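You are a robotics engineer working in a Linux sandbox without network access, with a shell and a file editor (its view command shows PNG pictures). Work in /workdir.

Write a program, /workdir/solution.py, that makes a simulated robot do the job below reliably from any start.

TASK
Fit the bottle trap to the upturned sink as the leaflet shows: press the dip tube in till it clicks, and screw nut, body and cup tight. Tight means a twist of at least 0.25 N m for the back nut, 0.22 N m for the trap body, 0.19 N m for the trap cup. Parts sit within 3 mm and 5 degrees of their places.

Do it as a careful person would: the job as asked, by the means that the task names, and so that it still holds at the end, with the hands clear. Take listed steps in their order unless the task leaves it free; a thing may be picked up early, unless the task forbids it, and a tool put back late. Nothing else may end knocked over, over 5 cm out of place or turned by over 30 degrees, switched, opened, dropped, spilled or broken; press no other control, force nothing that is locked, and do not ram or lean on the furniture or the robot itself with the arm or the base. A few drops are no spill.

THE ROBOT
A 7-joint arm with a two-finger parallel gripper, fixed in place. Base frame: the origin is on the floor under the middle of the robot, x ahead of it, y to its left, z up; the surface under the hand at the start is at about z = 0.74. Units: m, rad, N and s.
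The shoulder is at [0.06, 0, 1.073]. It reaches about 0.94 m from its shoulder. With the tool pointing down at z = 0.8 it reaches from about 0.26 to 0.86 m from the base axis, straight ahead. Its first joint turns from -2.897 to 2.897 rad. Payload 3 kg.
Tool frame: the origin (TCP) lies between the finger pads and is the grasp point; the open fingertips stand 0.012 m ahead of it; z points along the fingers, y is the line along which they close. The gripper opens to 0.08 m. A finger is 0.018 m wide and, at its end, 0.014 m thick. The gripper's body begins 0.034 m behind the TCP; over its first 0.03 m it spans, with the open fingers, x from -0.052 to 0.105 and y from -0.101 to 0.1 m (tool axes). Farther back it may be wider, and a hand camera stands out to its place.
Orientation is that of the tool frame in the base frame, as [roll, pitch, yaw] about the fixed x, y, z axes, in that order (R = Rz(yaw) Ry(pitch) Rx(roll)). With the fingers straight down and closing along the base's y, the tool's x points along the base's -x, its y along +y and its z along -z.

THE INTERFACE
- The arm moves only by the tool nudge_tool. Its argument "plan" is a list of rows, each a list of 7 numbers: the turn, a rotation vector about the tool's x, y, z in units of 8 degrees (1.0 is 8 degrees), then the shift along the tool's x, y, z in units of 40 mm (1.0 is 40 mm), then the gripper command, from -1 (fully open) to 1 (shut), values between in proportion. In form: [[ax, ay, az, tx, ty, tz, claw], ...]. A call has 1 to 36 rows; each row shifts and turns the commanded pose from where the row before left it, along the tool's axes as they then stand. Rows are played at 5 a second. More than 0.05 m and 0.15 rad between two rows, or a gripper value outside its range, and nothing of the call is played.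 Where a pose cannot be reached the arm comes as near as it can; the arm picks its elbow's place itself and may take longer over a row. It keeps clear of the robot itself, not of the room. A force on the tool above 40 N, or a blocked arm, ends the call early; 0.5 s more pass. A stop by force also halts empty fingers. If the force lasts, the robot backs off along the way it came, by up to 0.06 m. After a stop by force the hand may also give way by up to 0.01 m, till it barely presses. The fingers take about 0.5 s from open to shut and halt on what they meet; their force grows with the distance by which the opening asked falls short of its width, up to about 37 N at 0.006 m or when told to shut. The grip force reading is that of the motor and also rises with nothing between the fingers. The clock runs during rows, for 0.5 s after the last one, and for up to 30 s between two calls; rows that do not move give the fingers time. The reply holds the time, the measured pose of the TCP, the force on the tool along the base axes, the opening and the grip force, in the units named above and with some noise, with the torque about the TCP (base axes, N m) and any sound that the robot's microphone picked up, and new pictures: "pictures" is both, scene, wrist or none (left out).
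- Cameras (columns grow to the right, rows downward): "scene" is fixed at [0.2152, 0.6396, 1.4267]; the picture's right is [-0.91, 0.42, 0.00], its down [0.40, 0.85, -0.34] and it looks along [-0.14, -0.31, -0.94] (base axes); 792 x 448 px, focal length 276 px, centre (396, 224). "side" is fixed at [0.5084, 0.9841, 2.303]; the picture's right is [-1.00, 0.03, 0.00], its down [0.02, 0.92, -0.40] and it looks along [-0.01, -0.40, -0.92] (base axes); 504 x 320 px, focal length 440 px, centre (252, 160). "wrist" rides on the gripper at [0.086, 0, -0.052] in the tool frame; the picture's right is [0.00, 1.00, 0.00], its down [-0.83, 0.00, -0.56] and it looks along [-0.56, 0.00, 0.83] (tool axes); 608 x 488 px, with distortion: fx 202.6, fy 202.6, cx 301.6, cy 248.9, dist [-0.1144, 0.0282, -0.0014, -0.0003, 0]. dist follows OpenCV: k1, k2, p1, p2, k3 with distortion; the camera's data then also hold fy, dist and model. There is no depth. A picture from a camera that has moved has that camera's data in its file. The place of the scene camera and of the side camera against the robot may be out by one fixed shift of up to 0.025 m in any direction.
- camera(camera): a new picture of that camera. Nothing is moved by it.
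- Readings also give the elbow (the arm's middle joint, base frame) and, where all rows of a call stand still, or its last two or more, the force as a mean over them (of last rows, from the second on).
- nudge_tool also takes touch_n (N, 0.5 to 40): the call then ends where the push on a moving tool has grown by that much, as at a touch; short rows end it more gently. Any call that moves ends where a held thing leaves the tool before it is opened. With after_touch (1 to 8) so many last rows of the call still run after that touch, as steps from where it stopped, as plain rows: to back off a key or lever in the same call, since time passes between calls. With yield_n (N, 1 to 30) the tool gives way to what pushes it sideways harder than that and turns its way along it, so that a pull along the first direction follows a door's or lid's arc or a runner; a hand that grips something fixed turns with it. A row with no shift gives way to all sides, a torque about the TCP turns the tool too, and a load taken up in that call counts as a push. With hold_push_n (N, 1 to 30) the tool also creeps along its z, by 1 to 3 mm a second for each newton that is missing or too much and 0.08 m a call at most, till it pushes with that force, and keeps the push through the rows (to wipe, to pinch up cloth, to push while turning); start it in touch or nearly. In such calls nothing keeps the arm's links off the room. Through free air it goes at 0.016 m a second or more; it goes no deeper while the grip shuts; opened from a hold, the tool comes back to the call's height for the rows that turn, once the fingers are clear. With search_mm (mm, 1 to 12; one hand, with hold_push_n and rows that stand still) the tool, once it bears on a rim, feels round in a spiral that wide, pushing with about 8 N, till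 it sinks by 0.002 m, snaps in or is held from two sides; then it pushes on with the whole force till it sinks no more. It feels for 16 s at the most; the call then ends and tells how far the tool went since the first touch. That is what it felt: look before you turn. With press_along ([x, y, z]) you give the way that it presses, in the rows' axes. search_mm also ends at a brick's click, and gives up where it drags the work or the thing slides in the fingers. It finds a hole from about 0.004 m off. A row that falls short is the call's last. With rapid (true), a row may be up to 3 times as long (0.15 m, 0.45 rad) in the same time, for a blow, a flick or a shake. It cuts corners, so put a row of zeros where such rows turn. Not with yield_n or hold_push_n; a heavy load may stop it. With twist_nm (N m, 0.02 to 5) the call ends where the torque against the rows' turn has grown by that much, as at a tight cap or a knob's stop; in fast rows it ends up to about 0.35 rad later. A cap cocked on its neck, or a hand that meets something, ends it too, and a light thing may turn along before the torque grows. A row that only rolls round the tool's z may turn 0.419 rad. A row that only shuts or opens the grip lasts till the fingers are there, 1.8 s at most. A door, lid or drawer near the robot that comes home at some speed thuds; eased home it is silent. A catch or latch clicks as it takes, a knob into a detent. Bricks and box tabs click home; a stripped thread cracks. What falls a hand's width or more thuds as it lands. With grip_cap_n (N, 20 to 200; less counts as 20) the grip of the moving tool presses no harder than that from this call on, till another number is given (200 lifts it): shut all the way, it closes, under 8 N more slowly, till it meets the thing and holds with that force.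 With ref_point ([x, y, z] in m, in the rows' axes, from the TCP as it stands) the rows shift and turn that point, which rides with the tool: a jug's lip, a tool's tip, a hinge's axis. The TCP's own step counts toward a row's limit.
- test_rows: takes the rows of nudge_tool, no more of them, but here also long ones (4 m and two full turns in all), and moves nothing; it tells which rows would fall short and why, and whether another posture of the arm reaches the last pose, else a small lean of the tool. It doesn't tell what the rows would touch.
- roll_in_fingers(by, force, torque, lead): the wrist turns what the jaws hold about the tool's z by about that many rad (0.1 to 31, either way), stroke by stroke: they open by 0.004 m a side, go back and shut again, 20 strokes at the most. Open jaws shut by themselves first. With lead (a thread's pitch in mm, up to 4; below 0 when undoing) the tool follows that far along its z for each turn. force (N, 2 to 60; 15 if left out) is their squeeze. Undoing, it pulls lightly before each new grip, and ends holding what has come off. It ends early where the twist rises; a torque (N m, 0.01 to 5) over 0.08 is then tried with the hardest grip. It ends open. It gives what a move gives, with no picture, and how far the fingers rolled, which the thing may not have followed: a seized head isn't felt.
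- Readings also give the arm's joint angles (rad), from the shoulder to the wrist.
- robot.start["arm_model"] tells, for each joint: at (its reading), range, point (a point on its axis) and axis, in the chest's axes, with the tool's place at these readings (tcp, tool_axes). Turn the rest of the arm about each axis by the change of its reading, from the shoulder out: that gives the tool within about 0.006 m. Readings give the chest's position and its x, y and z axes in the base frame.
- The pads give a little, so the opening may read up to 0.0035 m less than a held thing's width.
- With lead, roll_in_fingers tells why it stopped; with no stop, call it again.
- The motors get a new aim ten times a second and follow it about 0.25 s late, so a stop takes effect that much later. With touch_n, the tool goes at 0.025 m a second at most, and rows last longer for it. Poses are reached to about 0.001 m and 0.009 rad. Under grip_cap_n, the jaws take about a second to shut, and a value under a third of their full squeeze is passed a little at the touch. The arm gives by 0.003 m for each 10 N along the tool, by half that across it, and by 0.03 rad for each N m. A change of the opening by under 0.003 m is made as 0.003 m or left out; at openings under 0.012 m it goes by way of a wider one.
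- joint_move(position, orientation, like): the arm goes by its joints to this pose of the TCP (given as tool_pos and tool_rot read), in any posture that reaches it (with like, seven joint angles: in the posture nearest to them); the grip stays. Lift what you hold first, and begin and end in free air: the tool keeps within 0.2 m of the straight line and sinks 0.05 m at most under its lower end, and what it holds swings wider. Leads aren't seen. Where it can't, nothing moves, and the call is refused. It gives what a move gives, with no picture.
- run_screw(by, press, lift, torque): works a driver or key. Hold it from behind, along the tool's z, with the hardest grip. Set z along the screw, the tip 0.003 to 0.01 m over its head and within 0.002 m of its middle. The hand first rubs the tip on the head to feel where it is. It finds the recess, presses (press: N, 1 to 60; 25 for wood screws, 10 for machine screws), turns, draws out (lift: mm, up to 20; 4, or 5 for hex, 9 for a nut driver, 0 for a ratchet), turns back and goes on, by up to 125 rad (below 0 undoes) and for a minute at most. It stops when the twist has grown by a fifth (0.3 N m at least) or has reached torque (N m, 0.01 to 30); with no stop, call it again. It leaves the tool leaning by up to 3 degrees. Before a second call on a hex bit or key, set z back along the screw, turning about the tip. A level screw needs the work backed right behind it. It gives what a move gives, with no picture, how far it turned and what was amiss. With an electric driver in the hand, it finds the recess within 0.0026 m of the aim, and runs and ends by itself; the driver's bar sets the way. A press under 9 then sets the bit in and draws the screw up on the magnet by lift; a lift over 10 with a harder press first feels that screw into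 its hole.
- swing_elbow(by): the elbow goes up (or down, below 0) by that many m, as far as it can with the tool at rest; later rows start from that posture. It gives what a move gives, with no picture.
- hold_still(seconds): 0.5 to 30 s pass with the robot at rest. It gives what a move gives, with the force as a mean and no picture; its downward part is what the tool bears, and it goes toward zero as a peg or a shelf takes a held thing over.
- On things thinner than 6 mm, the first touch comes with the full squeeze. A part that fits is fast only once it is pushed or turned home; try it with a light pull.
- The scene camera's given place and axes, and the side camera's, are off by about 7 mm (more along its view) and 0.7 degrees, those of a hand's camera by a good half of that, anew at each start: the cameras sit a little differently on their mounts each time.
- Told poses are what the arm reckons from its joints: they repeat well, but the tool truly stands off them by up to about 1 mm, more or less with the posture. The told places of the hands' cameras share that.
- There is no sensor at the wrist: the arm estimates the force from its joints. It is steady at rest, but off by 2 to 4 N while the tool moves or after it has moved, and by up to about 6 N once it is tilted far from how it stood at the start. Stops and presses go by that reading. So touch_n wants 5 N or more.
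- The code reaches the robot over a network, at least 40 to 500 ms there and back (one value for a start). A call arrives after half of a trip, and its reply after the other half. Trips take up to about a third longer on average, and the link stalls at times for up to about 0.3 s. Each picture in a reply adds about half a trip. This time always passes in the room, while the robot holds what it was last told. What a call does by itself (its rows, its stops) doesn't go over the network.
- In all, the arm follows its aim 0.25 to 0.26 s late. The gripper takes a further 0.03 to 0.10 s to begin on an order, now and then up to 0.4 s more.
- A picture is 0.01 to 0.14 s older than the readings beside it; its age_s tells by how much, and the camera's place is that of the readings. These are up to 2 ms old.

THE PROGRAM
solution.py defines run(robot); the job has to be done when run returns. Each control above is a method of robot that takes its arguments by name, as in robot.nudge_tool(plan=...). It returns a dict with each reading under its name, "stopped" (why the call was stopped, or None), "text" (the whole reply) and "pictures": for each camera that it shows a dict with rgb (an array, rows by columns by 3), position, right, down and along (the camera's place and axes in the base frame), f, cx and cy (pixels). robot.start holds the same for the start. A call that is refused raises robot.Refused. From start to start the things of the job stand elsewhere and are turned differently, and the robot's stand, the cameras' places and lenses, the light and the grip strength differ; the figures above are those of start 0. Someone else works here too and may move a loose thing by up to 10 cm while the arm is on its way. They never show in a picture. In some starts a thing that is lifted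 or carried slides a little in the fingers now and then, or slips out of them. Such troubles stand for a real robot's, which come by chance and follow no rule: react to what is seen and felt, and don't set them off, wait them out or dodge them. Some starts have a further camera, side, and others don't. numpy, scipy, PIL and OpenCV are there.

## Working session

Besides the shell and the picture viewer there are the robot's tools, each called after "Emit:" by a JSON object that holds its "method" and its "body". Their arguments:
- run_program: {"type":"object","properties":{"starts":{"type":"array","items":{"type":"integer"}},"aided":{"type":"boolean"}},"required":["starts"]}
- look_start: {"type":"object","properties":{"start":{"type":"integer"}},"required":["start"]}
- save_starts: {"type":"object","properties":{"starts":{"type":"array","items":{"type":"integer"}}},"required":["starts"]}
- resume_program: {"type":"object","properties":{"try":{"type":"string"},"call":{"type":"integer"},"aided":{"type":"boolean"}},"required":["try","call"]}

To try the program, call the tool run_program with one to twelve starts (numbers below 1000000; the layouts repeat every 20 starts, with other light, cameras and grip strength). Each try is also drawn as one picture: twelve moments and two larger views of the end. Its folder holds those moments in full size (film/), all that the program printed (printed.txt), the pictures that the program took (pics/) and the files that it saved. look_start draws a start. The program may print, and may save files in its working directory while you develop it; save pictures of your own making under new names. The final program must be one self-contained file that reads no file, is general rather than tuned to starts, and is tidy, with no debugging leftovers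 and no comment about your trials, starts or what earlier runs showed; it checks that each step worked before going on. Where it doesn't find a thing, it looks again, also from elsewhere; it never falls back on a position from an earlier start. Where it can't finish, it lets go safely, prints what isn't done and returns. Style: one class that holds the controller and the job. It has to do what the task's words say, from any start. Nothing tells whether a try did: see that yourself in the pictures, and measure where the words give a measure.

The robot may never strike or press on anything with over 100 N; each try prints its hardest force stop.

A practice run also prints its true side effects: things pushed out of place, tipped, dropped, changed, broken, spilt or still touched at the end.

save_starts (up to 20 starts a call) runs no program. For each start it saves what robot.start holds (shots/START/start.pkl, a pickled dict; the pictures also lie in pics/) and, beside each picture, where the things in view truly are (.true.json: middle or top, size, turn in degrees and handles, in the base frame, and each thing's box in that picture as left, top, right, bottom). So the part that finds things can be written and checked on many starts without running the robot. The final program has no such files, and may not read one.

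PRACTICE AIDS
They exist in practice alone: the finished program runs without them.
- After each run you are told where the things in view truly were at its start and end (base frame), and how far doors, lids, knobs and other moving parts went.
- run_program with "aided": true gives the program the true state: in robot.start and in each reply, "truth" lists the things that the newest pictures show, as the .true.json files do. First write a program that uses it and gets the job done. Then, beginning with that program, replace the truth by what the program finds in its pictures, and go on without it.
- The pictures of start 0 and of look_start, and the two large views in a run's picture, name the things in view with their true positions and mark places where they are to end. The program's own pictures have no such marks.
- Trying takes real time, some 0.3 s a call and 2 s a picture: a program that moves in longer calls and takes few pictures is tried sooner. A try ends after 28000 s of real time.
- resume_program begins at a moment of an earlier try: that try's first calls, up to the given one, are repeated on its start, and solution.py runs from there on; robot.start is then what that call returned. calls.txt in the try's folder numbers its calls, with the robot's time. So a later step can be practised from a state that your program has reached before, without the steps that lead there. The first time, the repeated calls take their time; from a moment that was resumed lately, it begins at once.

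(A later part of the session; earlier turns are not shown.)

```bash
cd /workdir; wc -l src/*.py; cat src/10_head.py src/20_init.py
```

```text
  282 src/10_head.py
   38 src/20_init.py
  159 src/30_pictures.py
  148 src/40_finding.py
  182 src/50_arm.py
  178 src/60_looking.py
  249 src/70_handling.py
  287 src/80_job.py
    4 src/90_run.py
 1527 total
"""Fits the bottle trap to the upturned sink, guided by the wrist camera and by touch."""
from functools import lru_cache
from types import SimpleNamespace

import cv2
import numpy as np
from scipy import ndimage
from scipy.spatial.transform import Rotation

MM = 0.001
DEG = np.pi / 180
X, Y, Z = np.eye(3)
TABLE = 0.74
BOARD = 0.752

# Turned parts: closed (radius, height) outlines in mm, the way up in which they are fitted.
OUTLINES = {
    'sink': [(0, 0), (130, 0), (130, 2.6), (115.9, 3), (107.8, 47), (103.7, 59.1), (97.8, 67), (90, 74.5), (75, 80), (45, 84),
             (37, 88), (21, 88), (21, 132.8), (19.8, 134), (16.1, 134), (16.1, 90), (0, 90)],
    'seal': [(23.2, 0), (27.6, 0), (29, 1.5), (29, 3.5), (27.6, 5), (23.2, 5), (21.8, 3.5), (21.8, 1.5)],
    'washer': [(21.7, 0), (28, 0), (28, 3.5), (21.7, 3.5)],
    'nut': [(21.2, 0), (28, 0), (28, 2), (24, 2), (24, 14), (21.2, 14)],
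    'gasket': [(11.5, 0), (15.5, 0), (16, 7.5), (20, 7.5), (20, 11), (11.5, 11)],
    'body': [(21.5, 0), (26.8, 0), (27.5, 1), (27.5, 20), (26.8, 21), (22.5, 21), (22.5, 26), (26.2, 32), (26.2, 79),
             (28.3, 79), (28.3, 82.5), (22.8, 82.5), (22.8, 95), (21.9, 96), (18.7, 96), (18.7, 45), (13.7, 45),
             (13.7, 26), (10, 26), (10, 17), (21.5, 17)],
    'tube': [(10.5, 0), (11.9, 0), (12.85, 2), (12.85, 98), (10.5, 98)],
    'cup': [(23, 0), (29, 0), (29, 19), (27.1, 19), (27.1, 45), (25.5, 49.5), (23, 52), (19, 53), (0, 53), (0, 50),
            (23, 50)],
}
HEXAGON = [(19, 2), (25.5, 2), (25.5, 14), (19, 14)]
OUTLET = [(13, 20), (16, 20), (16, 39), (20.5, 39), (20.5, 55), (16, 55), (16, 45), (13, 45)]
OUTLET_HEIGHT = 56 * MM
PARTS = ('seal', 'washer', 'nut', 'gasket', 'body', 'tube', 'cup')
BOARDS = ('ring board', 'peg board')

# How far a fit may shift and turn a thing that stands on a level.
SLIDING = (0.01, 0.01, 1e-5, 1e-5, 1e-5, 1e-5)
SWIVELLING = (0.01, 0.01, 1e-5, 1e-5, 1e-5, 0.1)

# The agreement with the pictures from which a thing counts as seen.
SURE = {'sink': 0.45, 'seal': 0.5, 'washer': 0.5, 'nut': 0.45, 'gasket': 0.5, 'body': 0.3, 'tube': 0.28, 'cup': 0.35}

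# Lightness, red and blue tint of each thing (log units), how much these vary, and the radius (mm) of its patch.
LOOKS = {
    'sink': ((-1.6, 0, 0), (0.5, 0.2, 0.2), 12),
    'seal': ((-0.9, 0, 0), (0.3, 0.1, 0.1), 24),
    'washer': ((-0.35, -0.24, 0.35), (0.4, 0.15, 0.18), 24),
    'nut': ((-0.3, 0.17, -0.5), (0.6, 0.12, 0.13), 24),
    'gasket': ((-0.5, 0.75, -0.07), (0.4, 0.25, 0.15), 16),
    'body': ((0.35, -0.01, -0.02), (0.2, 0.07, 0.07), 26),
    'tube': ((-0.2, -0.04, 0.04), (0.18, 0.05, 0.045), 13),
    'cup': ((0.35, -0.01, -0.02), (0.2, 0.07, 0.07), 22),
}

# Width at the grip, opening asked to hold it, and how low on the part the fingers may reach (mm, best first).
GRIPS = {
    'seal': (8.5, 0, (-2.5, 0.8)),
    'washer': (56, 50, (-3.5, -1.5, 0.8)),
    'nut': (51, 0, (5.5,)),
    'gasket': (40, 0, (4,)),
    'body': (45.6, 0, (85.5,)),
    'tube': (26, 0, (75,)),
    'cup': (54.2, 0, (23,)),
}

# Height of each part's bottom over the table (mm): where it meets a rim, where it has found its way, and at home.
HEIGHTS = {
    'seal': (134, 134, 88),
    'washer': (134, 98, 93),
    'nut': (134, 106, 97),
    'gasket': (134, 132.5, 127),
    'body': (138, 130, 121),
    'tube': (217, 149, 147),
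    'cup': (217, 212.5, 202.5),
}
SEAL_WALL = 24.5 * MM
LAID_ON = ('seal', 'gasket')
THREADED = ('nut', 'body', 'cup')
STROKE = 4 * np.pi / 3
APPROACH = 36 * MM
STILL = (np.zeros(3), np.zeros(3))

# Height and width (mm) at which a lying part may be taken square to its axis.
ACROSS = {'body': ((92.7, 45.6), (10.5, 55)), 'tube': [(height, 26) for height in (49, 36, 62, 23, 75, 10, 88)]}

# Slants (degrees from the part's axis) of the grasps by which a part is fitted, and of those that stand it up.
FITTING_SLANTS = {'body': (0,), 'cup': (0,), 'tube': (-63, -68, -58, -73, -53, -48)}
RING_SLANTS = (0, 10, -10, 20, -20, 30, -30)
SKEWS = (0, 20, -20, 35, -35, 50, -50)
RIGHTING_SLANTS = (58, -58, 52, -52, 64, -64, 46, -46, 40, -40, 30, -30, 20, -20, 10, -10)


def unit(v):
    return v / np.maximum(np.linalg.norm(v, axis=-1, keepdims=True), 1e-12)


def turn(vector):
    return Rotation.from_rotvec(vector).as_matrix()


def turn_of(R):
    return Rotation.from_matrix(R).as_rotvec()


def axes(z, x):
    """The rotation with the given z axis and its x axis as near as may be to x."""
    z = unit(np.asarray(z, float))
    x = unit(x - z * (z @ x))
    return np.column_stack([x, np.cross(z, x), z])


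def pose(p=(0, 0, 0), R=np.eye(3)):
    T = np.eye(4)
    T[:3, :3], T[:3, 3] = R, p
    return T


def shifted(T, by):
    return pose(T[:3, 3] + by, T[:3, :3])


def place(T, points):
    return points @ T[:3, :3].T + T[:3, 3]


def local(T, points):
    return (points - T[:3, 3]) @ T[:3, :3]


def heading(angle):
    return np.array([np.cos(angle), np.sin(angle), 0.0])


def bearing(v):
    return np.arctan2(v[1], v[0])


def tilt_of(T):
    return np.arccos(np.clip(T[2, 2], -1, 1))


def level_grid(half, step):
    line = np.arange(-half, half + step / 2, step)
    return np.stack(np.broadcast_arrays(line, line[:, None], 0), -1).reshape(-1, 3)


def sample(image, uv):
    """Interpolated values of an image at an array of (column, row) places."""
    flat = uv.reshape(-1, 2).astype(np.float32)
    rows = np.resize(flat, (-(-len(flat) // 1000), 1000, 2))
    values = cv2.remap(image, rows, None, cv2.INTER_LINEAR)
    return values.reshape((-1,) + image.shape[2:])[:len(flat)].reshape(uv.shape[:-1] + image.shape[2:])


def lathe(outline, facets=48, frame=np.eye(4)):
    """A solid turned from an outline: its edges (point, tangent, two normals), skin points and distance function."""
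    corners = np.array(outline, float) * MM
    sides = np.roll(corners, -1, 0) - corners
    normals = unit(sides[:, ::-1] * [1, -1])
    pitch = 2 * np.pi / facets
    cell = 0.25 * MM if corners.max() < 0.11 else 0.5 * MM
    pad = 10 * MM
    low, high = np.array([-pad, corners[:, 1].min() - pad]), corners.max(0) + pad
    inside = np.zeros(np.ceil((high - low) / cell).astype(int)[::-1] + 1, np.uint8)
    for mirror in (1, -1):
        cv2.fillPoly(inside, [np.round((corners * [mirror, 1] - low) / cell).astype(np.int32)], 1)
    table = (ndimage.distance_transform_edt(1 - inside) - ndimage.distance_transform_edt(inside) + inside) * cell

    def spin(rz, angle):
        return np.stack(np.broadcast_arrays(rz[0] * np.cos(angle), rz[0] * np.sin(angle), rz[1]), -1)

    def distance(points):
        p = local(frame, points)
        r = np.hypot(p[..., 0], p[..., 1])
        if facets < 12:
            r = r * np.cos((np.arctan2(p[..., 1], p[..., 0]) + pitch / 2) % pitch - pitch / 2)
        rc, zc = np.minimum(r, high[0]), np.clip(p[..., 2], low[1], high[1])
        beyond = np.hypot(r - rc, p[..., 2] - zc)
        near = table[((zc - low[1]) / cell + 0.5).astype(int), ((rc - low[0]) / cell + 0.5).astype(int)]
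        return np.where(beyond > 0, np.hypot(r - rc + pad * (r > rc), np.abs(p[..., 2] - zc) + pad * (p[..., 2] != zc)),
                        near).clip(near)

    edges, skin = [], []
    seams = (np.arange(facets) + 0.5) * pitch
    for corner, side, normal, before in zip(corners, sides, normals, np.roll(normals, 1, 0)):
        if corner[0] > 0:
            count = 24 if corners[:, 0].max() < 0.015 else 48 if corner[0] < 0.1 else 144
            around = (np.arange(count) + 0.5) * 2 * np.pi / count
            facing = np.round(around / pitch) * pitch if facets < 12 else around
            edges.append(np.stack([spin((corner[0] / np.cos(around - facing), corner[1]), around),
                                   spin((1, 0), facing + np.pi / 2), spin(before, facing), spin(normal, facing)], 1))
        count = int(np.ceil(np.linalg.norm(side) / (3.5 * MM)))
        for k in range(count):
            r, z = corner + side * (k + 0.5) / count
            if r > 0:
                points = spin((r / np.cos(pitch / 2), z), seams)
                skin.append(points)
                if abs(side[1]) > 1.9 * MM:
                    edges.append(np.stack([points, spin(unit(side), seams), spin(normal, seams - pitch / 2),
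                                           spin(normal, seams + pitch / 2)], 1))
    edges = np.concatenate(edges) @ frame[:3, :3].T
    edges[:, 0] += frame[:3, 3]
    return SimpleNamespace(edges=edges, skin=place(frame, np.concatenate(skin)), distance=distance)


def block(low, high, frame=np.eye(4), spacing=8 * MM):
    """A box between two corners given in mm, described like a turned solid."""
    low, high = np.array(low) * MM, np.array(high) * MM
    centre, half = (low + high) / 2, (high - low) / 2

    def distance(points):
        q = np.abs(local(frame, points) - centre) - half
        return np.linalg.norm(np.maximum(q, 0), axis=-1) + np.minimum(q.max(-1), 0)

    edges = []
    for i in range(3):
        t, u, v = np.roll(np.eye(3), -i, 0)
        count = int(np.ceil(2 * half[i] / spacing))
        edges += [[centre + half * (t * ((2 * k + 1) / count - 1) + a * u + b * v), t, a * u, b * v]
                  for a in (-1, 1) for b in (-1, 1) for k in range(count)]
    edges = np.array(edges) @ frame[:3, :3].T
    edges[:, 0] += frame[:3, 3]
    grid = np.stack(np.meshgrid(*[np.linspace(-1, 1, int(np.ceil(2 * h / spacing)) + 1) for h in half]), -1)
    skin = centre + half * grid[np.abs(grid).max(-1) == 1]
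    return SimpleNamespace(edges=edges, skin=place(frame, skin), distance=distance)


def union(*solids):
    """Several solids as one shape, with the ball that holds it."""
    def distance(points):
        return np.min([solid.distance(points) for solid in solids], 0)

    edges = np.concatenate([solid.edges for solid in solids])
    skin = np.concatenate([solid.skin for solid in solids])
    centre = (skin.min(0) + skin.max(0)) / 2
    return SimpleNamespace(edges=edges[distance(edges[:, 0]) > -0.6 * MM], skin=skin[distance(skin) > -0.6 * MM],
                           distance=distance, centre=centre, radius=np.linalg.norm(skin - centre, axis=1).max())


def squashed(shape, across):
    """A rubber part as the fingers make it: narrower along y."""
    scale = np.array([1, across, 1])
    edges = np.concatenate([shape.edges[:, :1] * scale, unit(shape.edges[:, 1:2] * scale),
                            unit(shape.edges[:, 2:] / scale)], 1)
    return SimpleNamespace(edges=edges, skin=shape.skin * scale, distance=lambda p: shape.distance(p / scale),
                           centre=shape.centre, radius=shape.radius)


def build_shapes():
    solids = {name: [lathe(outline)] for name, outline in OUTLINES.items()}
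    solids['nut'].append(lathe(HEXAGON, facets=6))
    solids['body'].append(lathe(OUTLET, frame=pose(OUTLET_HEIGHT * Z, axes(X, Y))))
    board = block((-130, -145, 0), (130, 145, 12))
    solids['ring board'] = [board] + [block((x - 4, -20, 12), (x + 4, 50, 20)) for x in (-73, -37, 37, 73)]
    solids['peg board'] = [board, lathe([(0, 12), (9, 12), (9, 42), (0, 42)], frame=pose((-0.07, 0.11, 0)))]
    card = block((-210, 0, 0), (210, 2, 305), pose(-96 * MM * Y, turn(-30 * DEG * X)), 15 * MM)
    prop = block((-205, 40, 0), (205, 97, 180), spacing=20 * MM)
    prop.edges = prop.edges[:0]
    solids['leaflet'] = [card, prop]
    return {name: union(*parts) for name, parts in solids.items()}


@lru_cache(maxsize=64)
def hand_skin(opening):
    """Points on the hand in the tool frame, and the room that each needs."""
    outline = np.array([(12, -18), (0, -10), (0, 12), (14, 12), (14, -2), (25, -18), (25, -34)])
    side = np.concatenate([np.linspace(a, b, int(np.linalg.norm(b - a) / 4) + 1, endpoint=False)
                           for a, b in zip(outline, outline[1:])]) * MM
    fingers = np.array([(x * MM, way * (opening / 2 + y), z)
                        for way in (-1, 1) for x in (-9, -4.5, 0, 4.5, 9) for y, z in side])
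    return np.concatenate([fingers, PALM]), np.r_[np.zeros(len(fingers)), np.full(len(PALM), 3 * MM)]


PROBES = [radius * MM * heading(2 * np.pi * k / count)
          for radius, count in ((0, 1), (0.9, 6), (1.8, 10), (2.7, 12)) for k in range(count)]
TUBE_FLIP = pose(98 * MM * Z, turn(np.pi * Y))
PALM = np.concatenate([block(low, high, spacing=14 * MM).skin for low, high in (
    ((-23, -102, -54), (23, 102, -34)), ((-33, -104, -125), (33, 104, -54)), ((-53, -25, -100), (-33, 25, -44)),
    ((64, -23, -85), (106, 23, -34)), ((33, -12, -110), (64, 12, -60)))])



class TrapFitter:
    """The controller (pictures, arm and hand) and the job."""

    def __init__(self, robot):
        self.robot = robot
        self.reading = robot.start
        self.sounds = ''
        self.aim = self.tool
        self.opening = self.reading['opening']
        self.shapes = build_shapes()
        self.things = {}
        self.stacked = []
        self.done = []
        self.held = None
        self.load = None
        self.span = None
        self.overview = []
        self.chamfers = [None, None]

        camera = robot.start['pictures']['wrist']
        eye = pose(camera['position'], axes(camera['along'], np.array(camera['right'])))
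        self.told_mount = np.linalg.inv(self.tool) @ eye
        self.mount = self.told_mount.copy()

        arm, chest = robot.start['arm_model'], np.array(robot.start['chest position'])
        self.joint_zero = np.array(arm['at'])
        self.joint_low, self.joint_high = np.array(arm['range']).T
        self.joint_points, self.joint_axes = arm['point'] + chest, unit(np.array(arm['axis']))
        self.tool_zero = pose(arm['tcp'] + chest, Rotation.from_matrix(np.array(arm['tool_axes']).T).as_matrix())

    @property
    def tool(self):
        return pose(self.reading['tool_pos'], Rotation.from_euler('xyz', self.reading['tool_rot']).as_matrix())

    @property
    def joints(self):
        return np.array(self.reading['joint angles'])
```

```bash
cd /workdir; cat src/30_pictures.py src/40_finding.py
```

```text
    # ------------------------------------------------------------------ pictures

    def develop(self, picture):
        """A wrist picture as lightness and two tints (the grey palm being neutral), with the run of its edges."""
        level = picture['rgb'].astype(np.float32) + 12
        split = np.array([[1 / 3, 1, 0], [1 / 3, -1, -1], [1 / 3, 0, 1]], np.float32)
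        tint, plain = np.log(level) @ split, level @ split
        smooth = np.dstack([cv2.GaussianBlur(plain[..., 0], (0, 0), 0.6), 1.5 * cv2.GaussianBlur(plain[..., 1:], (0, 0), 1.0)])
        around = cv2.GaussianBlur(plain[..., 0], (0, 0), 10)[..., None]
        du, dv = (cv2.Scharr(smooth, -1, i, 1 - i) / 32 / around for i in (1, 0))
        power = (du * du + dv * dv).sum(-1)
        floor = max(6 * float(np.median(power)), 1e-4)
        grain = np.dstack([(du * du - dv * dv).sum(-1), 2 * (du * dv).sum(-1)]) / (power + floor)[..., None]
        palm = np.median(tint[-40:, 150:-150].reshape(-1, 3), 0)
        tint -= [np.median(tint[:-130, :, 0]), palm[1], palm[2]]
        return SimpleNamespace(tool=self.tool, opening=self.reading['opening'],
                               tint=cv2.GaussianBlur(tint, (0, 0), 0.9), warmth=level[..., 0] - level[..., 2],
                               slopes=np.dstack([du, dv]), floor=np.sqrt(floor),
                               grain=grain, haze=cv2.GaussianBlur(grain, (0, 0), 1.5),
                               lens={key: picture[key] for key in ('f', 'fy', 'cx', 'cy', 'dist')})

    def project(self, view, points):
        p = local(view.tool @ self.mount, points)
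        depth = np.maximum(p[..., 2], 1e-3)
        x, y = np.clip(p[..., 0] / depth, -9, 9), np.clip(p[..., 1] / depth, -9, 9)
        k1, k2, p1, p2, k3 = view.lens['dist']
        r2 = x * x + y * y
        gain = 1 + r2 * (k1 + r2 * (k2 + r2 * k3))
        return np.stack([view.lens['cx'] + view.lens['f'] * (x * gain + 2 * p1 * x * y + p2 * (r2 + 2 * x * x)),
                         view.lens['cy'] + view.lens['fy'] * (y * gain + p1 * (r2 + 2 * y * y) + 2 * p2 * x * y)], -1)

    def in_sight(self, view, points):
        """Which points lie within the picture and are not behind the palm or a finger."""
        uv = self.project(view, points)
        seen = (uv > 6).all(-1) & (uv < np.array(view.tint.shape[1::-1]) - 7).all(-1)
        p, eye = local(view.tool, points), self.mount[:3, 3]
        for x in (11 * MM, 0, -11 * MM):
            share = (eye[0] - x) / np.maximum(eye[0] - p[..., 0], 1e-6)
            hit = eye + (p - eye) * share[..., None]
            out, z = np.abs(hit[..., 1]) - view.opening / 2, hit[..., 2]
            finger = (z < 14 * MM) & (out > -1.5 * MM) & (out < np.interp(z, (-0.018, 0), (0.028, 0.016)))
            seen &= ~((share < 1) & (finger | (z < -26 * MM)))
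        return seen

    def gap(self, points, names, within=np.inf, floor=TABLE):
        """The distance of points from the table and from the named things, exact up to `within`."""
        gap = points[..., 2] - floor
        for name in names:
            shape, p = self.shapes[name], local(self.things[name], points)
            near = np.linalg.norm(p - shape.centre, axis=-1) < shape.radius + within
            if near.any():
                gap[near] = np.minimum(gap[near], shape.distance(p[near]))
        return gap

    def others(self, *names):
        return [name for name in self.things if name not in names]

    def unhidden(self, view, points, hiders, margin=0):
        """Which points are not behind the named things, nor within a margin of them."""
        if not hiders:
            return np.ones(len(points), bool)
        sight = unit((view.tool @ self.mount)[:3, 3] - points)
        rays = points[:, None] + sight[:, None] * np.arange(2, 100, 3)[:, None] * MM
        return self.gap(rays, hiders, margin, -1).min(1) > margin

    def contour(self, view, name, T, hiders=()):
        """The visible outline and creases of a thing at pose T.

        Returns points, tangents, whether each is outline, and how many there would be with nothing in the way.
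        """
        shape, eye = self.shapes[name], (view.tool @ self.mount)[:3, 3]
        edges = shape.edges
        sight = unit(local(T, eye) - edges[:, 0])
        first, second = (edges[:, 2] * sight).sum(1), (edges[:, 3] * sight).sum(1)
        outline = first * second < 0
        keep = outline | ((first > 0) & (second > 0) & ((edges[:, 2] * edges[:, 3]).sum(1) < 0.6))
        edges, sight, outline = edges[keep], sight[keep], outline[keep]
        reach = np.linspace(0.05, 1, 28) ** 1.7 * min(2 * shape.radius, 0.12)
        rays = (edges[:, 0] + 0.3 * MM * (edges[:, 2] + edges[:, 3]))[:, None] + sight[:, None] * reach[:, None]
        points = place(T, edges[:, 0])
        clear = shape.distance(rays).min(1) > -0.1 * MM
        margin = 3 * MM * (name == 'sink' or name in self.done)
        keep = clear & self.in_sight(view, points) & self.unhidden(view, points, hiders, margin)
        return points[keep], edges[keep, 1] @ T[:3, :3].T, outline[keep], clear.sum()

    def trace(self, view, points, tangents):
        """Where contour points fall in a picture, and the contour's normals there."""
        uv = self.project(view, points)
        along = unit(self.project(view, points + 0.1 * MM * tangents) - uv)
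        return uv, along[..., ::-1] * [1, -1]

    def agreement(self, grain, uv, normals):
        """From -1 to 1 for each contour point: how well an edge of the picture runs along it."""
        value = sample(grain, uv)
        return (value[..., 0] * (normals[..., 0] ** 2 - normals[..., 1] ** 2)
                + value[..., 1] * 2 * normals[..., 0] * normals[..., 1])

    def score(self, name, T, views, hiders=(), showing=0.75):
        """The mean agreement of a thing's contour with the pictures, less where under a given share of it shows."""
        total = seen = whole = 0
        for view in views:
            points, tangents, _, count = self.contour(view, name, T, hiders)
            seen, whole = seen + len(points), whole + count
            if len(points):
                total += self.agreement(view.grain, *self.trace(view, points, tangents)).sum()
        return total / max(seen, showing * whole, 30)

    def edge_offsets(self, view, points, tangents, spread):
        """Seeks the picture's edge across each contour point.

        Returns the way (px per m) in which the point moves across its contour, the edge's offset (px) and a weight.
        """
        uv, normals = self.trace(view, points, tangents)
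        across = unit(np.cross(points - (view.tool @ self.mount)[:3, 3], tangents))
        gain = ((self.project(view, points + 0.1 * MM * across) - uv) * normals).sum(1) / (0.1 * MM)
        steps = np.arange(-np.ceil(4 * spread) - 1, np.ceil(4 * spread) + 2) / 2
        line = uv[:, None] + normals[:, None] * steps[:, None]
        du, dv = sample(view.slopes[..., :3], line), sample(view.slopes[..., 3:], line)
        nu, nv = normals[:, 0, None, None], normals[:, 1, None, None]
        slope = np.linalg.norm(du * nu + dv * nv, axis=-1)
        clean = np.maximum(slope ** 2 - ((du * nv - dv * nu) ** 2).sum(-1), 0)
        left, mid, right = slope[:, :-2], slope[:, 1:-1], slope[:, 2:]
        strength = clean[:, 1:-1] / (mid ** 2 + 2 * view.floor ** 2) * ((mid >= left) & (mid > right))
        rows, best = np.arange(len(uv)), np.argmax(strength * np.sqrt(mid) * np.exp(-0.5 * (steps[1:-1] / spread) ** 2), 1)
        left, mid, right = left[rows, best], mid[rows, best], right[rows, best]
        offset = steps[1:-1][best] + np.clip(0.25 * (right - left) / (2 * mid - left - right + 1e-9), -0.25, 0.25)
        return across * gain[:, None], offset, strength[rows, best]

    def fit(self, name, T, views, leeway, hiders=(), spreads=(4, 3, 2, 1.5, 1, 1), calibrate=False):
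        """Draws a thing's pose onto the pictures' edges. leeway: how far it may shift and turn along x, y, z."""
        start, centre = T, self.shapes[name].centre
        prior = 1 / np.r_[leeway, [5 * MM] * 3, [0.4 * DEG] * 3][:12 if calibrate else 6]
        for spread in spreads:
            pivot, rows, offsets, weights = place(T, centre), [], [], []
            for view in views:
                points, tangents, outline, _ = self.contour(view, name, T, hiders)
                if len(points):
                    way, offset, weight = self.edge_offsets(view, points, tangents, spread)
                    eye = view.tool @ self.mount
                    rows.append(np.hstack([way, np.cross(points - pivot, way), -way @ eye[:3, :3],
                                           -np.cross(points - eye[:3, 3], way) @ eye[:3, :3]])[:, :len(prior)])
                    offsets.append(offset)
                    weights.append(weight * np.where(outline, 1, 0.6))
            if not rows:
                break
            rows, offsets, weights = np.concatenate(rows), np.concatenate(offsets), np.concatenate(weights)
            drift = np.linalg.inv(self.told_mount) @ self.mount
            moved = np.r_[pivot - place(start, centre), turn_of(T[:3, :3] @ start[:3, :3].T),
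                          drift[:3, 3], turn_of(drift[:3, :3])][:len(prior)]
            step = np.zeros(len(prior))
            for scale in (1.5, 1, 0.7, 0.5, 0.5):
                w = weights / (1 + ((offsets - rows @ step) / (scale * spread)) ** 2) ** 2
                step = np.linalg.solve((rows.T * w) @ rows + np.diag(prior ** 2), (rows.T * w) @ offsets - prior ** 2 * moved)
            R = turn(step[3:6]) @ T[:3, :3]
            T = pose(pivot + step[:3] - R @ centre, R)
            if calibrate:
                self.mount = self.mount @ pose(step[6:9], turn(step[9:]))
        return T


    # ------------------------------------------------------------------ finding things

    def chart(self, views, centre, half, height):
        """The pictures' tints laid onto a level plane around a centre, known things left out."""
        line = np.arange(-half, half, 3 * MM)
        cells = np.stack(np.broadcast_arrays(centre[0] + line, centre[1] + line[:, None], height), -1)
        total, count = np.zeros(cells.shape, np.float32), np.zeros(cells.shape[:2], np.float32)
        for view in views:
            free = np.ones(view.tint.shape[:2], np.float32)
            for name in self.others(*BOARDS):
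                skin = place(self.things[name], self.shapes[name].skin[::3])
                skin = skin[local(view.tool @ self.mount, skin)[:, 2] > 0.02]
                if len(skin):
                    outline = np.clip(self.project(view, skin), -300, 900).astype(np.int32)
                    cv2.fillConvexPoly(free, cv2.convexHull(outline), 0)
            uv = self.project(view, cells)
            weight = sample(free, uv) * self.in_sight(view, cells)
            weight /= (np.linalg.norm(cells - (view.tool @ self.mount)[:3, 3], axis=-1) / 0.3) ** 6
            total += sample(view.tint, uv) * weight[..., None]
            count += weight
        return cells, total / np.maximum(count, 1e-9)[..., None], count > 1e-9

    @staticmethod
    def likeness(name, tint):
        usual, spread, _ = LOOKS[name]
        return np.exp(-0.5 * (((tint - usual) / spread) ** 2).sum(-1))

    def patches(self, name, views, centre, half):
        """Places that have the colour of a thing, the likeliest first."""
        height = TABLE + 134 * MM if name == 'sink' else BOARD + min(self.shapes[name].centre[2], 20 * MM)
        cells, tint, seen = self.chart(views, centre, half, height)
        grey = np.clip(tint[..., 0] * 60 + 128, 0, 255).astype(np.uint8)
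        tint[..., 0] -= (cv2.medianBlur(grey, 51) - 128.0) / 60 * (name != 'sink')
        like, size = self.likeness(name, tint) * seen, LOOKS[name][2] / 3
        like = ndimage.gaussian_filter(like, 0.8 * size) - 0.7 * ndimage.gaussian_filter(like, 2.2 * size)
        peaks = (like == ndimage.maximum_filter(like, 15)) & (like > 0.02)
        return cells[peaks][np.argsort(-like[peaks])]

    @staticmethod
    def attitudes(name):
        """The ways in which a part may be turned at rest, in groups."""
        def spun(R, count, span=2 * np.pi):
            return [turn(Z * span * k / count) @ R for k in range(count)]

        def leaning(ways, angle):
            return ways + [turn(heading(k * np.pi / 4) * angle * DEG) @ R for k in range(8) for R in ways]

        upright, flipped, lying = np.eye(3), turn(np.pi * X), turn(np.pi / 2 * X)
        if name == 'nut':
            return [leaning(spun(R, 3, np.pi / 3), 20) for R in (upright, flipped)]
        if name == 'gasket':
            return [leaning([R], 22) for R in (upright, flipped)]
        if name == 'body':
            return [spun(lying, 30) + spun(lying.T, 30), spun(upright, 18) + spun(flipped, 12)]
        if name == 'tube':
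            return [spun(lying, 24, np.pi) + [upright]]
        if name == 'cup':
            return [[upright], [flipped], spun(lying, 18)]
        return [leaning([upright], 15)]

    def resting(self, name, R, spot):
        """The pose of a thing that is turned by R and has been let down onto the boards or the table at a spot."""
        shape = self.shapes[name]
        T = pose(spot * [1, 1, 0] - R @ shape.centre * [1, 1, 0], R)
        skin = place(T, shape.skin[::3])
        support = np.full(len(skin), TABLE)
        for board in set(BOARDS) & set(self.things):
            over = (np.abs(local(self.things[board], skin)[:, :2]) < (0.128, 0.143)).all(1)
            support[over] = BOARD if name in PARTS else TABLE
        return shifted(T, Z * (support - skin[:, 2]).max())

    def sweep(self, name, views, guesses, shifts, hiders=()):
        """Tries each guessed pose at all shifts and returns them at their best places, the best first."""
        found = []
        for T in guesses:
            total = np.zeros(len(shifts))
            for view in views:
                points, tangents, _, count = self.contour(view, name, T, hiders)
                some = np.linspace(0, len(points) - 1, min(len(points), 70)).astype(int)
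                if len(points) > max(0.12 * count, 10):
                    _, normals = self.trace(view, points[some], tangents[some])
                    total += self.agreement(view.haze, self.project(view, points[some] + shifts[:, None]), normals).mean(1)
            found.append((total.max(), shifted(T, shifts[total.argmax()])))
        return [T for _, T in sorted(found, key=lambda item: -item[0])]

    def colour_share(self, name, T, views, hiders=()):
        """How much of a part's visible skin has the part's tint."""
        shape, shares = self.shapes[name], [0.0]
        skin = shape.skin[::max(len(shape.skin) // 300, 1)]
        for view in views:
            sight = unit(local(T, (view.tool @ self.mount)[:3, 3]) - skin)
            rays = skin[:, None] + sight[:, None] * np.geomspace(1.5 * MM, 2 * shape.radius, 16)[:, None]
            points = place(T, skin[shape.distance(rays).min(1) > 0.5 * MM])
            points = points[self.in_sight(view, points) & self.unhidden(view, points, hiders)]
            if len(points) > 10:
                off = (sample(view.tint, self.project(view, points)) - LOOKS[name][0]) / LOOKS[name][1]
                shares.append(np.mean(np.linalg.norm(off * [0.5, 1, 1], axis=1) < 2))
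        return max(shares)

    def merit(self, name, T, views, showing=0.75):
        """How well a part at pose T explains the pictures, by edges and colour, and fits among the other things."""
        others = self.others(name, self.held)
        sunk = -self.gap(place(T, self.shapes[name].skin[::5]), others, 0).min()
        unusual = name in ('nut', 'gasket', 'cup') and T[2, 2] < 0
        return (self.score(name, T, views, others, showing) * min(self.colour_share(name, T, views, others) / 0.6, 1)
                * np.interp(sunk, (4 * MM, 12 * MM), (1, 0.3)) * (0.9 if unusual else 1))

    def match(self, name, views, spot, half):
        """The best pose of a loose part near a spot, with its merit."""
        guesses = [self.things[name]] if name in self.things else []
        for group in self.attitudes(name):
            guesses += self.sweep(name, views, [self.resting(name, R, spot) for R in group], level_grid(half, 3 * MM))[:3]
        poses = [self.fit(name, T, views, [6 * MM] * 3 + [0.2] * 3, self.others(name, *BOARDS)) for T in guesses]
        return max(((self.merit(name, T, views), T) for T in poses), key=lambda item: item[0])

    def candidates(self, name, views, centre, half):
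        """Poses that a loose part may have anywhere in a region, with their merits, the best first."""
        found = []
        for spot in self.patches(name, views, centre, half)[:12 if name == 'tube' else 5]:
            found.append(self.match(name, views, spot, 36 * MM if name in ('body', 'tube') else 18 * MM))
            if found[-1][0] > SURE[name] + 0.22:
                break
        return sorted(found, key=lambda item: -item[0])

    def seek(self, name, views, centre, half):
        return next(iter(self.candidates(name, views, centre, half)), (0, None))

    def spot_sink(self, view):
        """The sink's best pose in one picture of the table, found by its dark bore, with its score."""
        best = (0, None)
        for spot in self.patches('sink', [view], view.tool[:3, 3], 0.6)[:8]:
            T = self.sweep('sink', [view], [pose([*spot[:2], TABLE])], level_grid(15 * MM, 3 * MM))[0]
            T = self.fit('sink', T, [view], SLIDING)
            best = max(best, (self.score('sink', T, [view]), T), key=lambda item: item[0])
        return best

    def spot_furniture(self, views):
        """Finds the boards on both sides of the sink and the leaflet behind it."""
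        sink = self.things['sink'][:3, 3]
        row = bearing(sink) - np.pi / 2
        for name, sides in (('ring board', (np.pi, 0)), ('peg board', (0, np.pi)), ('leaflet', (np.pi / 2,))):
            guesses = [pose(sink + 0.33 * heading(row + side), turn(Z * (row + yaw)))
                       for side in sides for yaw in np.arange(-36, 37, 4) * DEG]
            poses = [self.fit(name, T, views, SWIVELLING, ['sink'])
                     for T in self.sweep(name, views, guesses, level_grid(0.16, 8 * MM))[:6]]
            poses = [T for T in poses if all(np.linalg.norm((T - other)[:3, 3]) > 0.2 for other in self.things.values())]
            self.things[name] = max(poses, key=lambda T: self.score(name, T, views, ['sink']))
```

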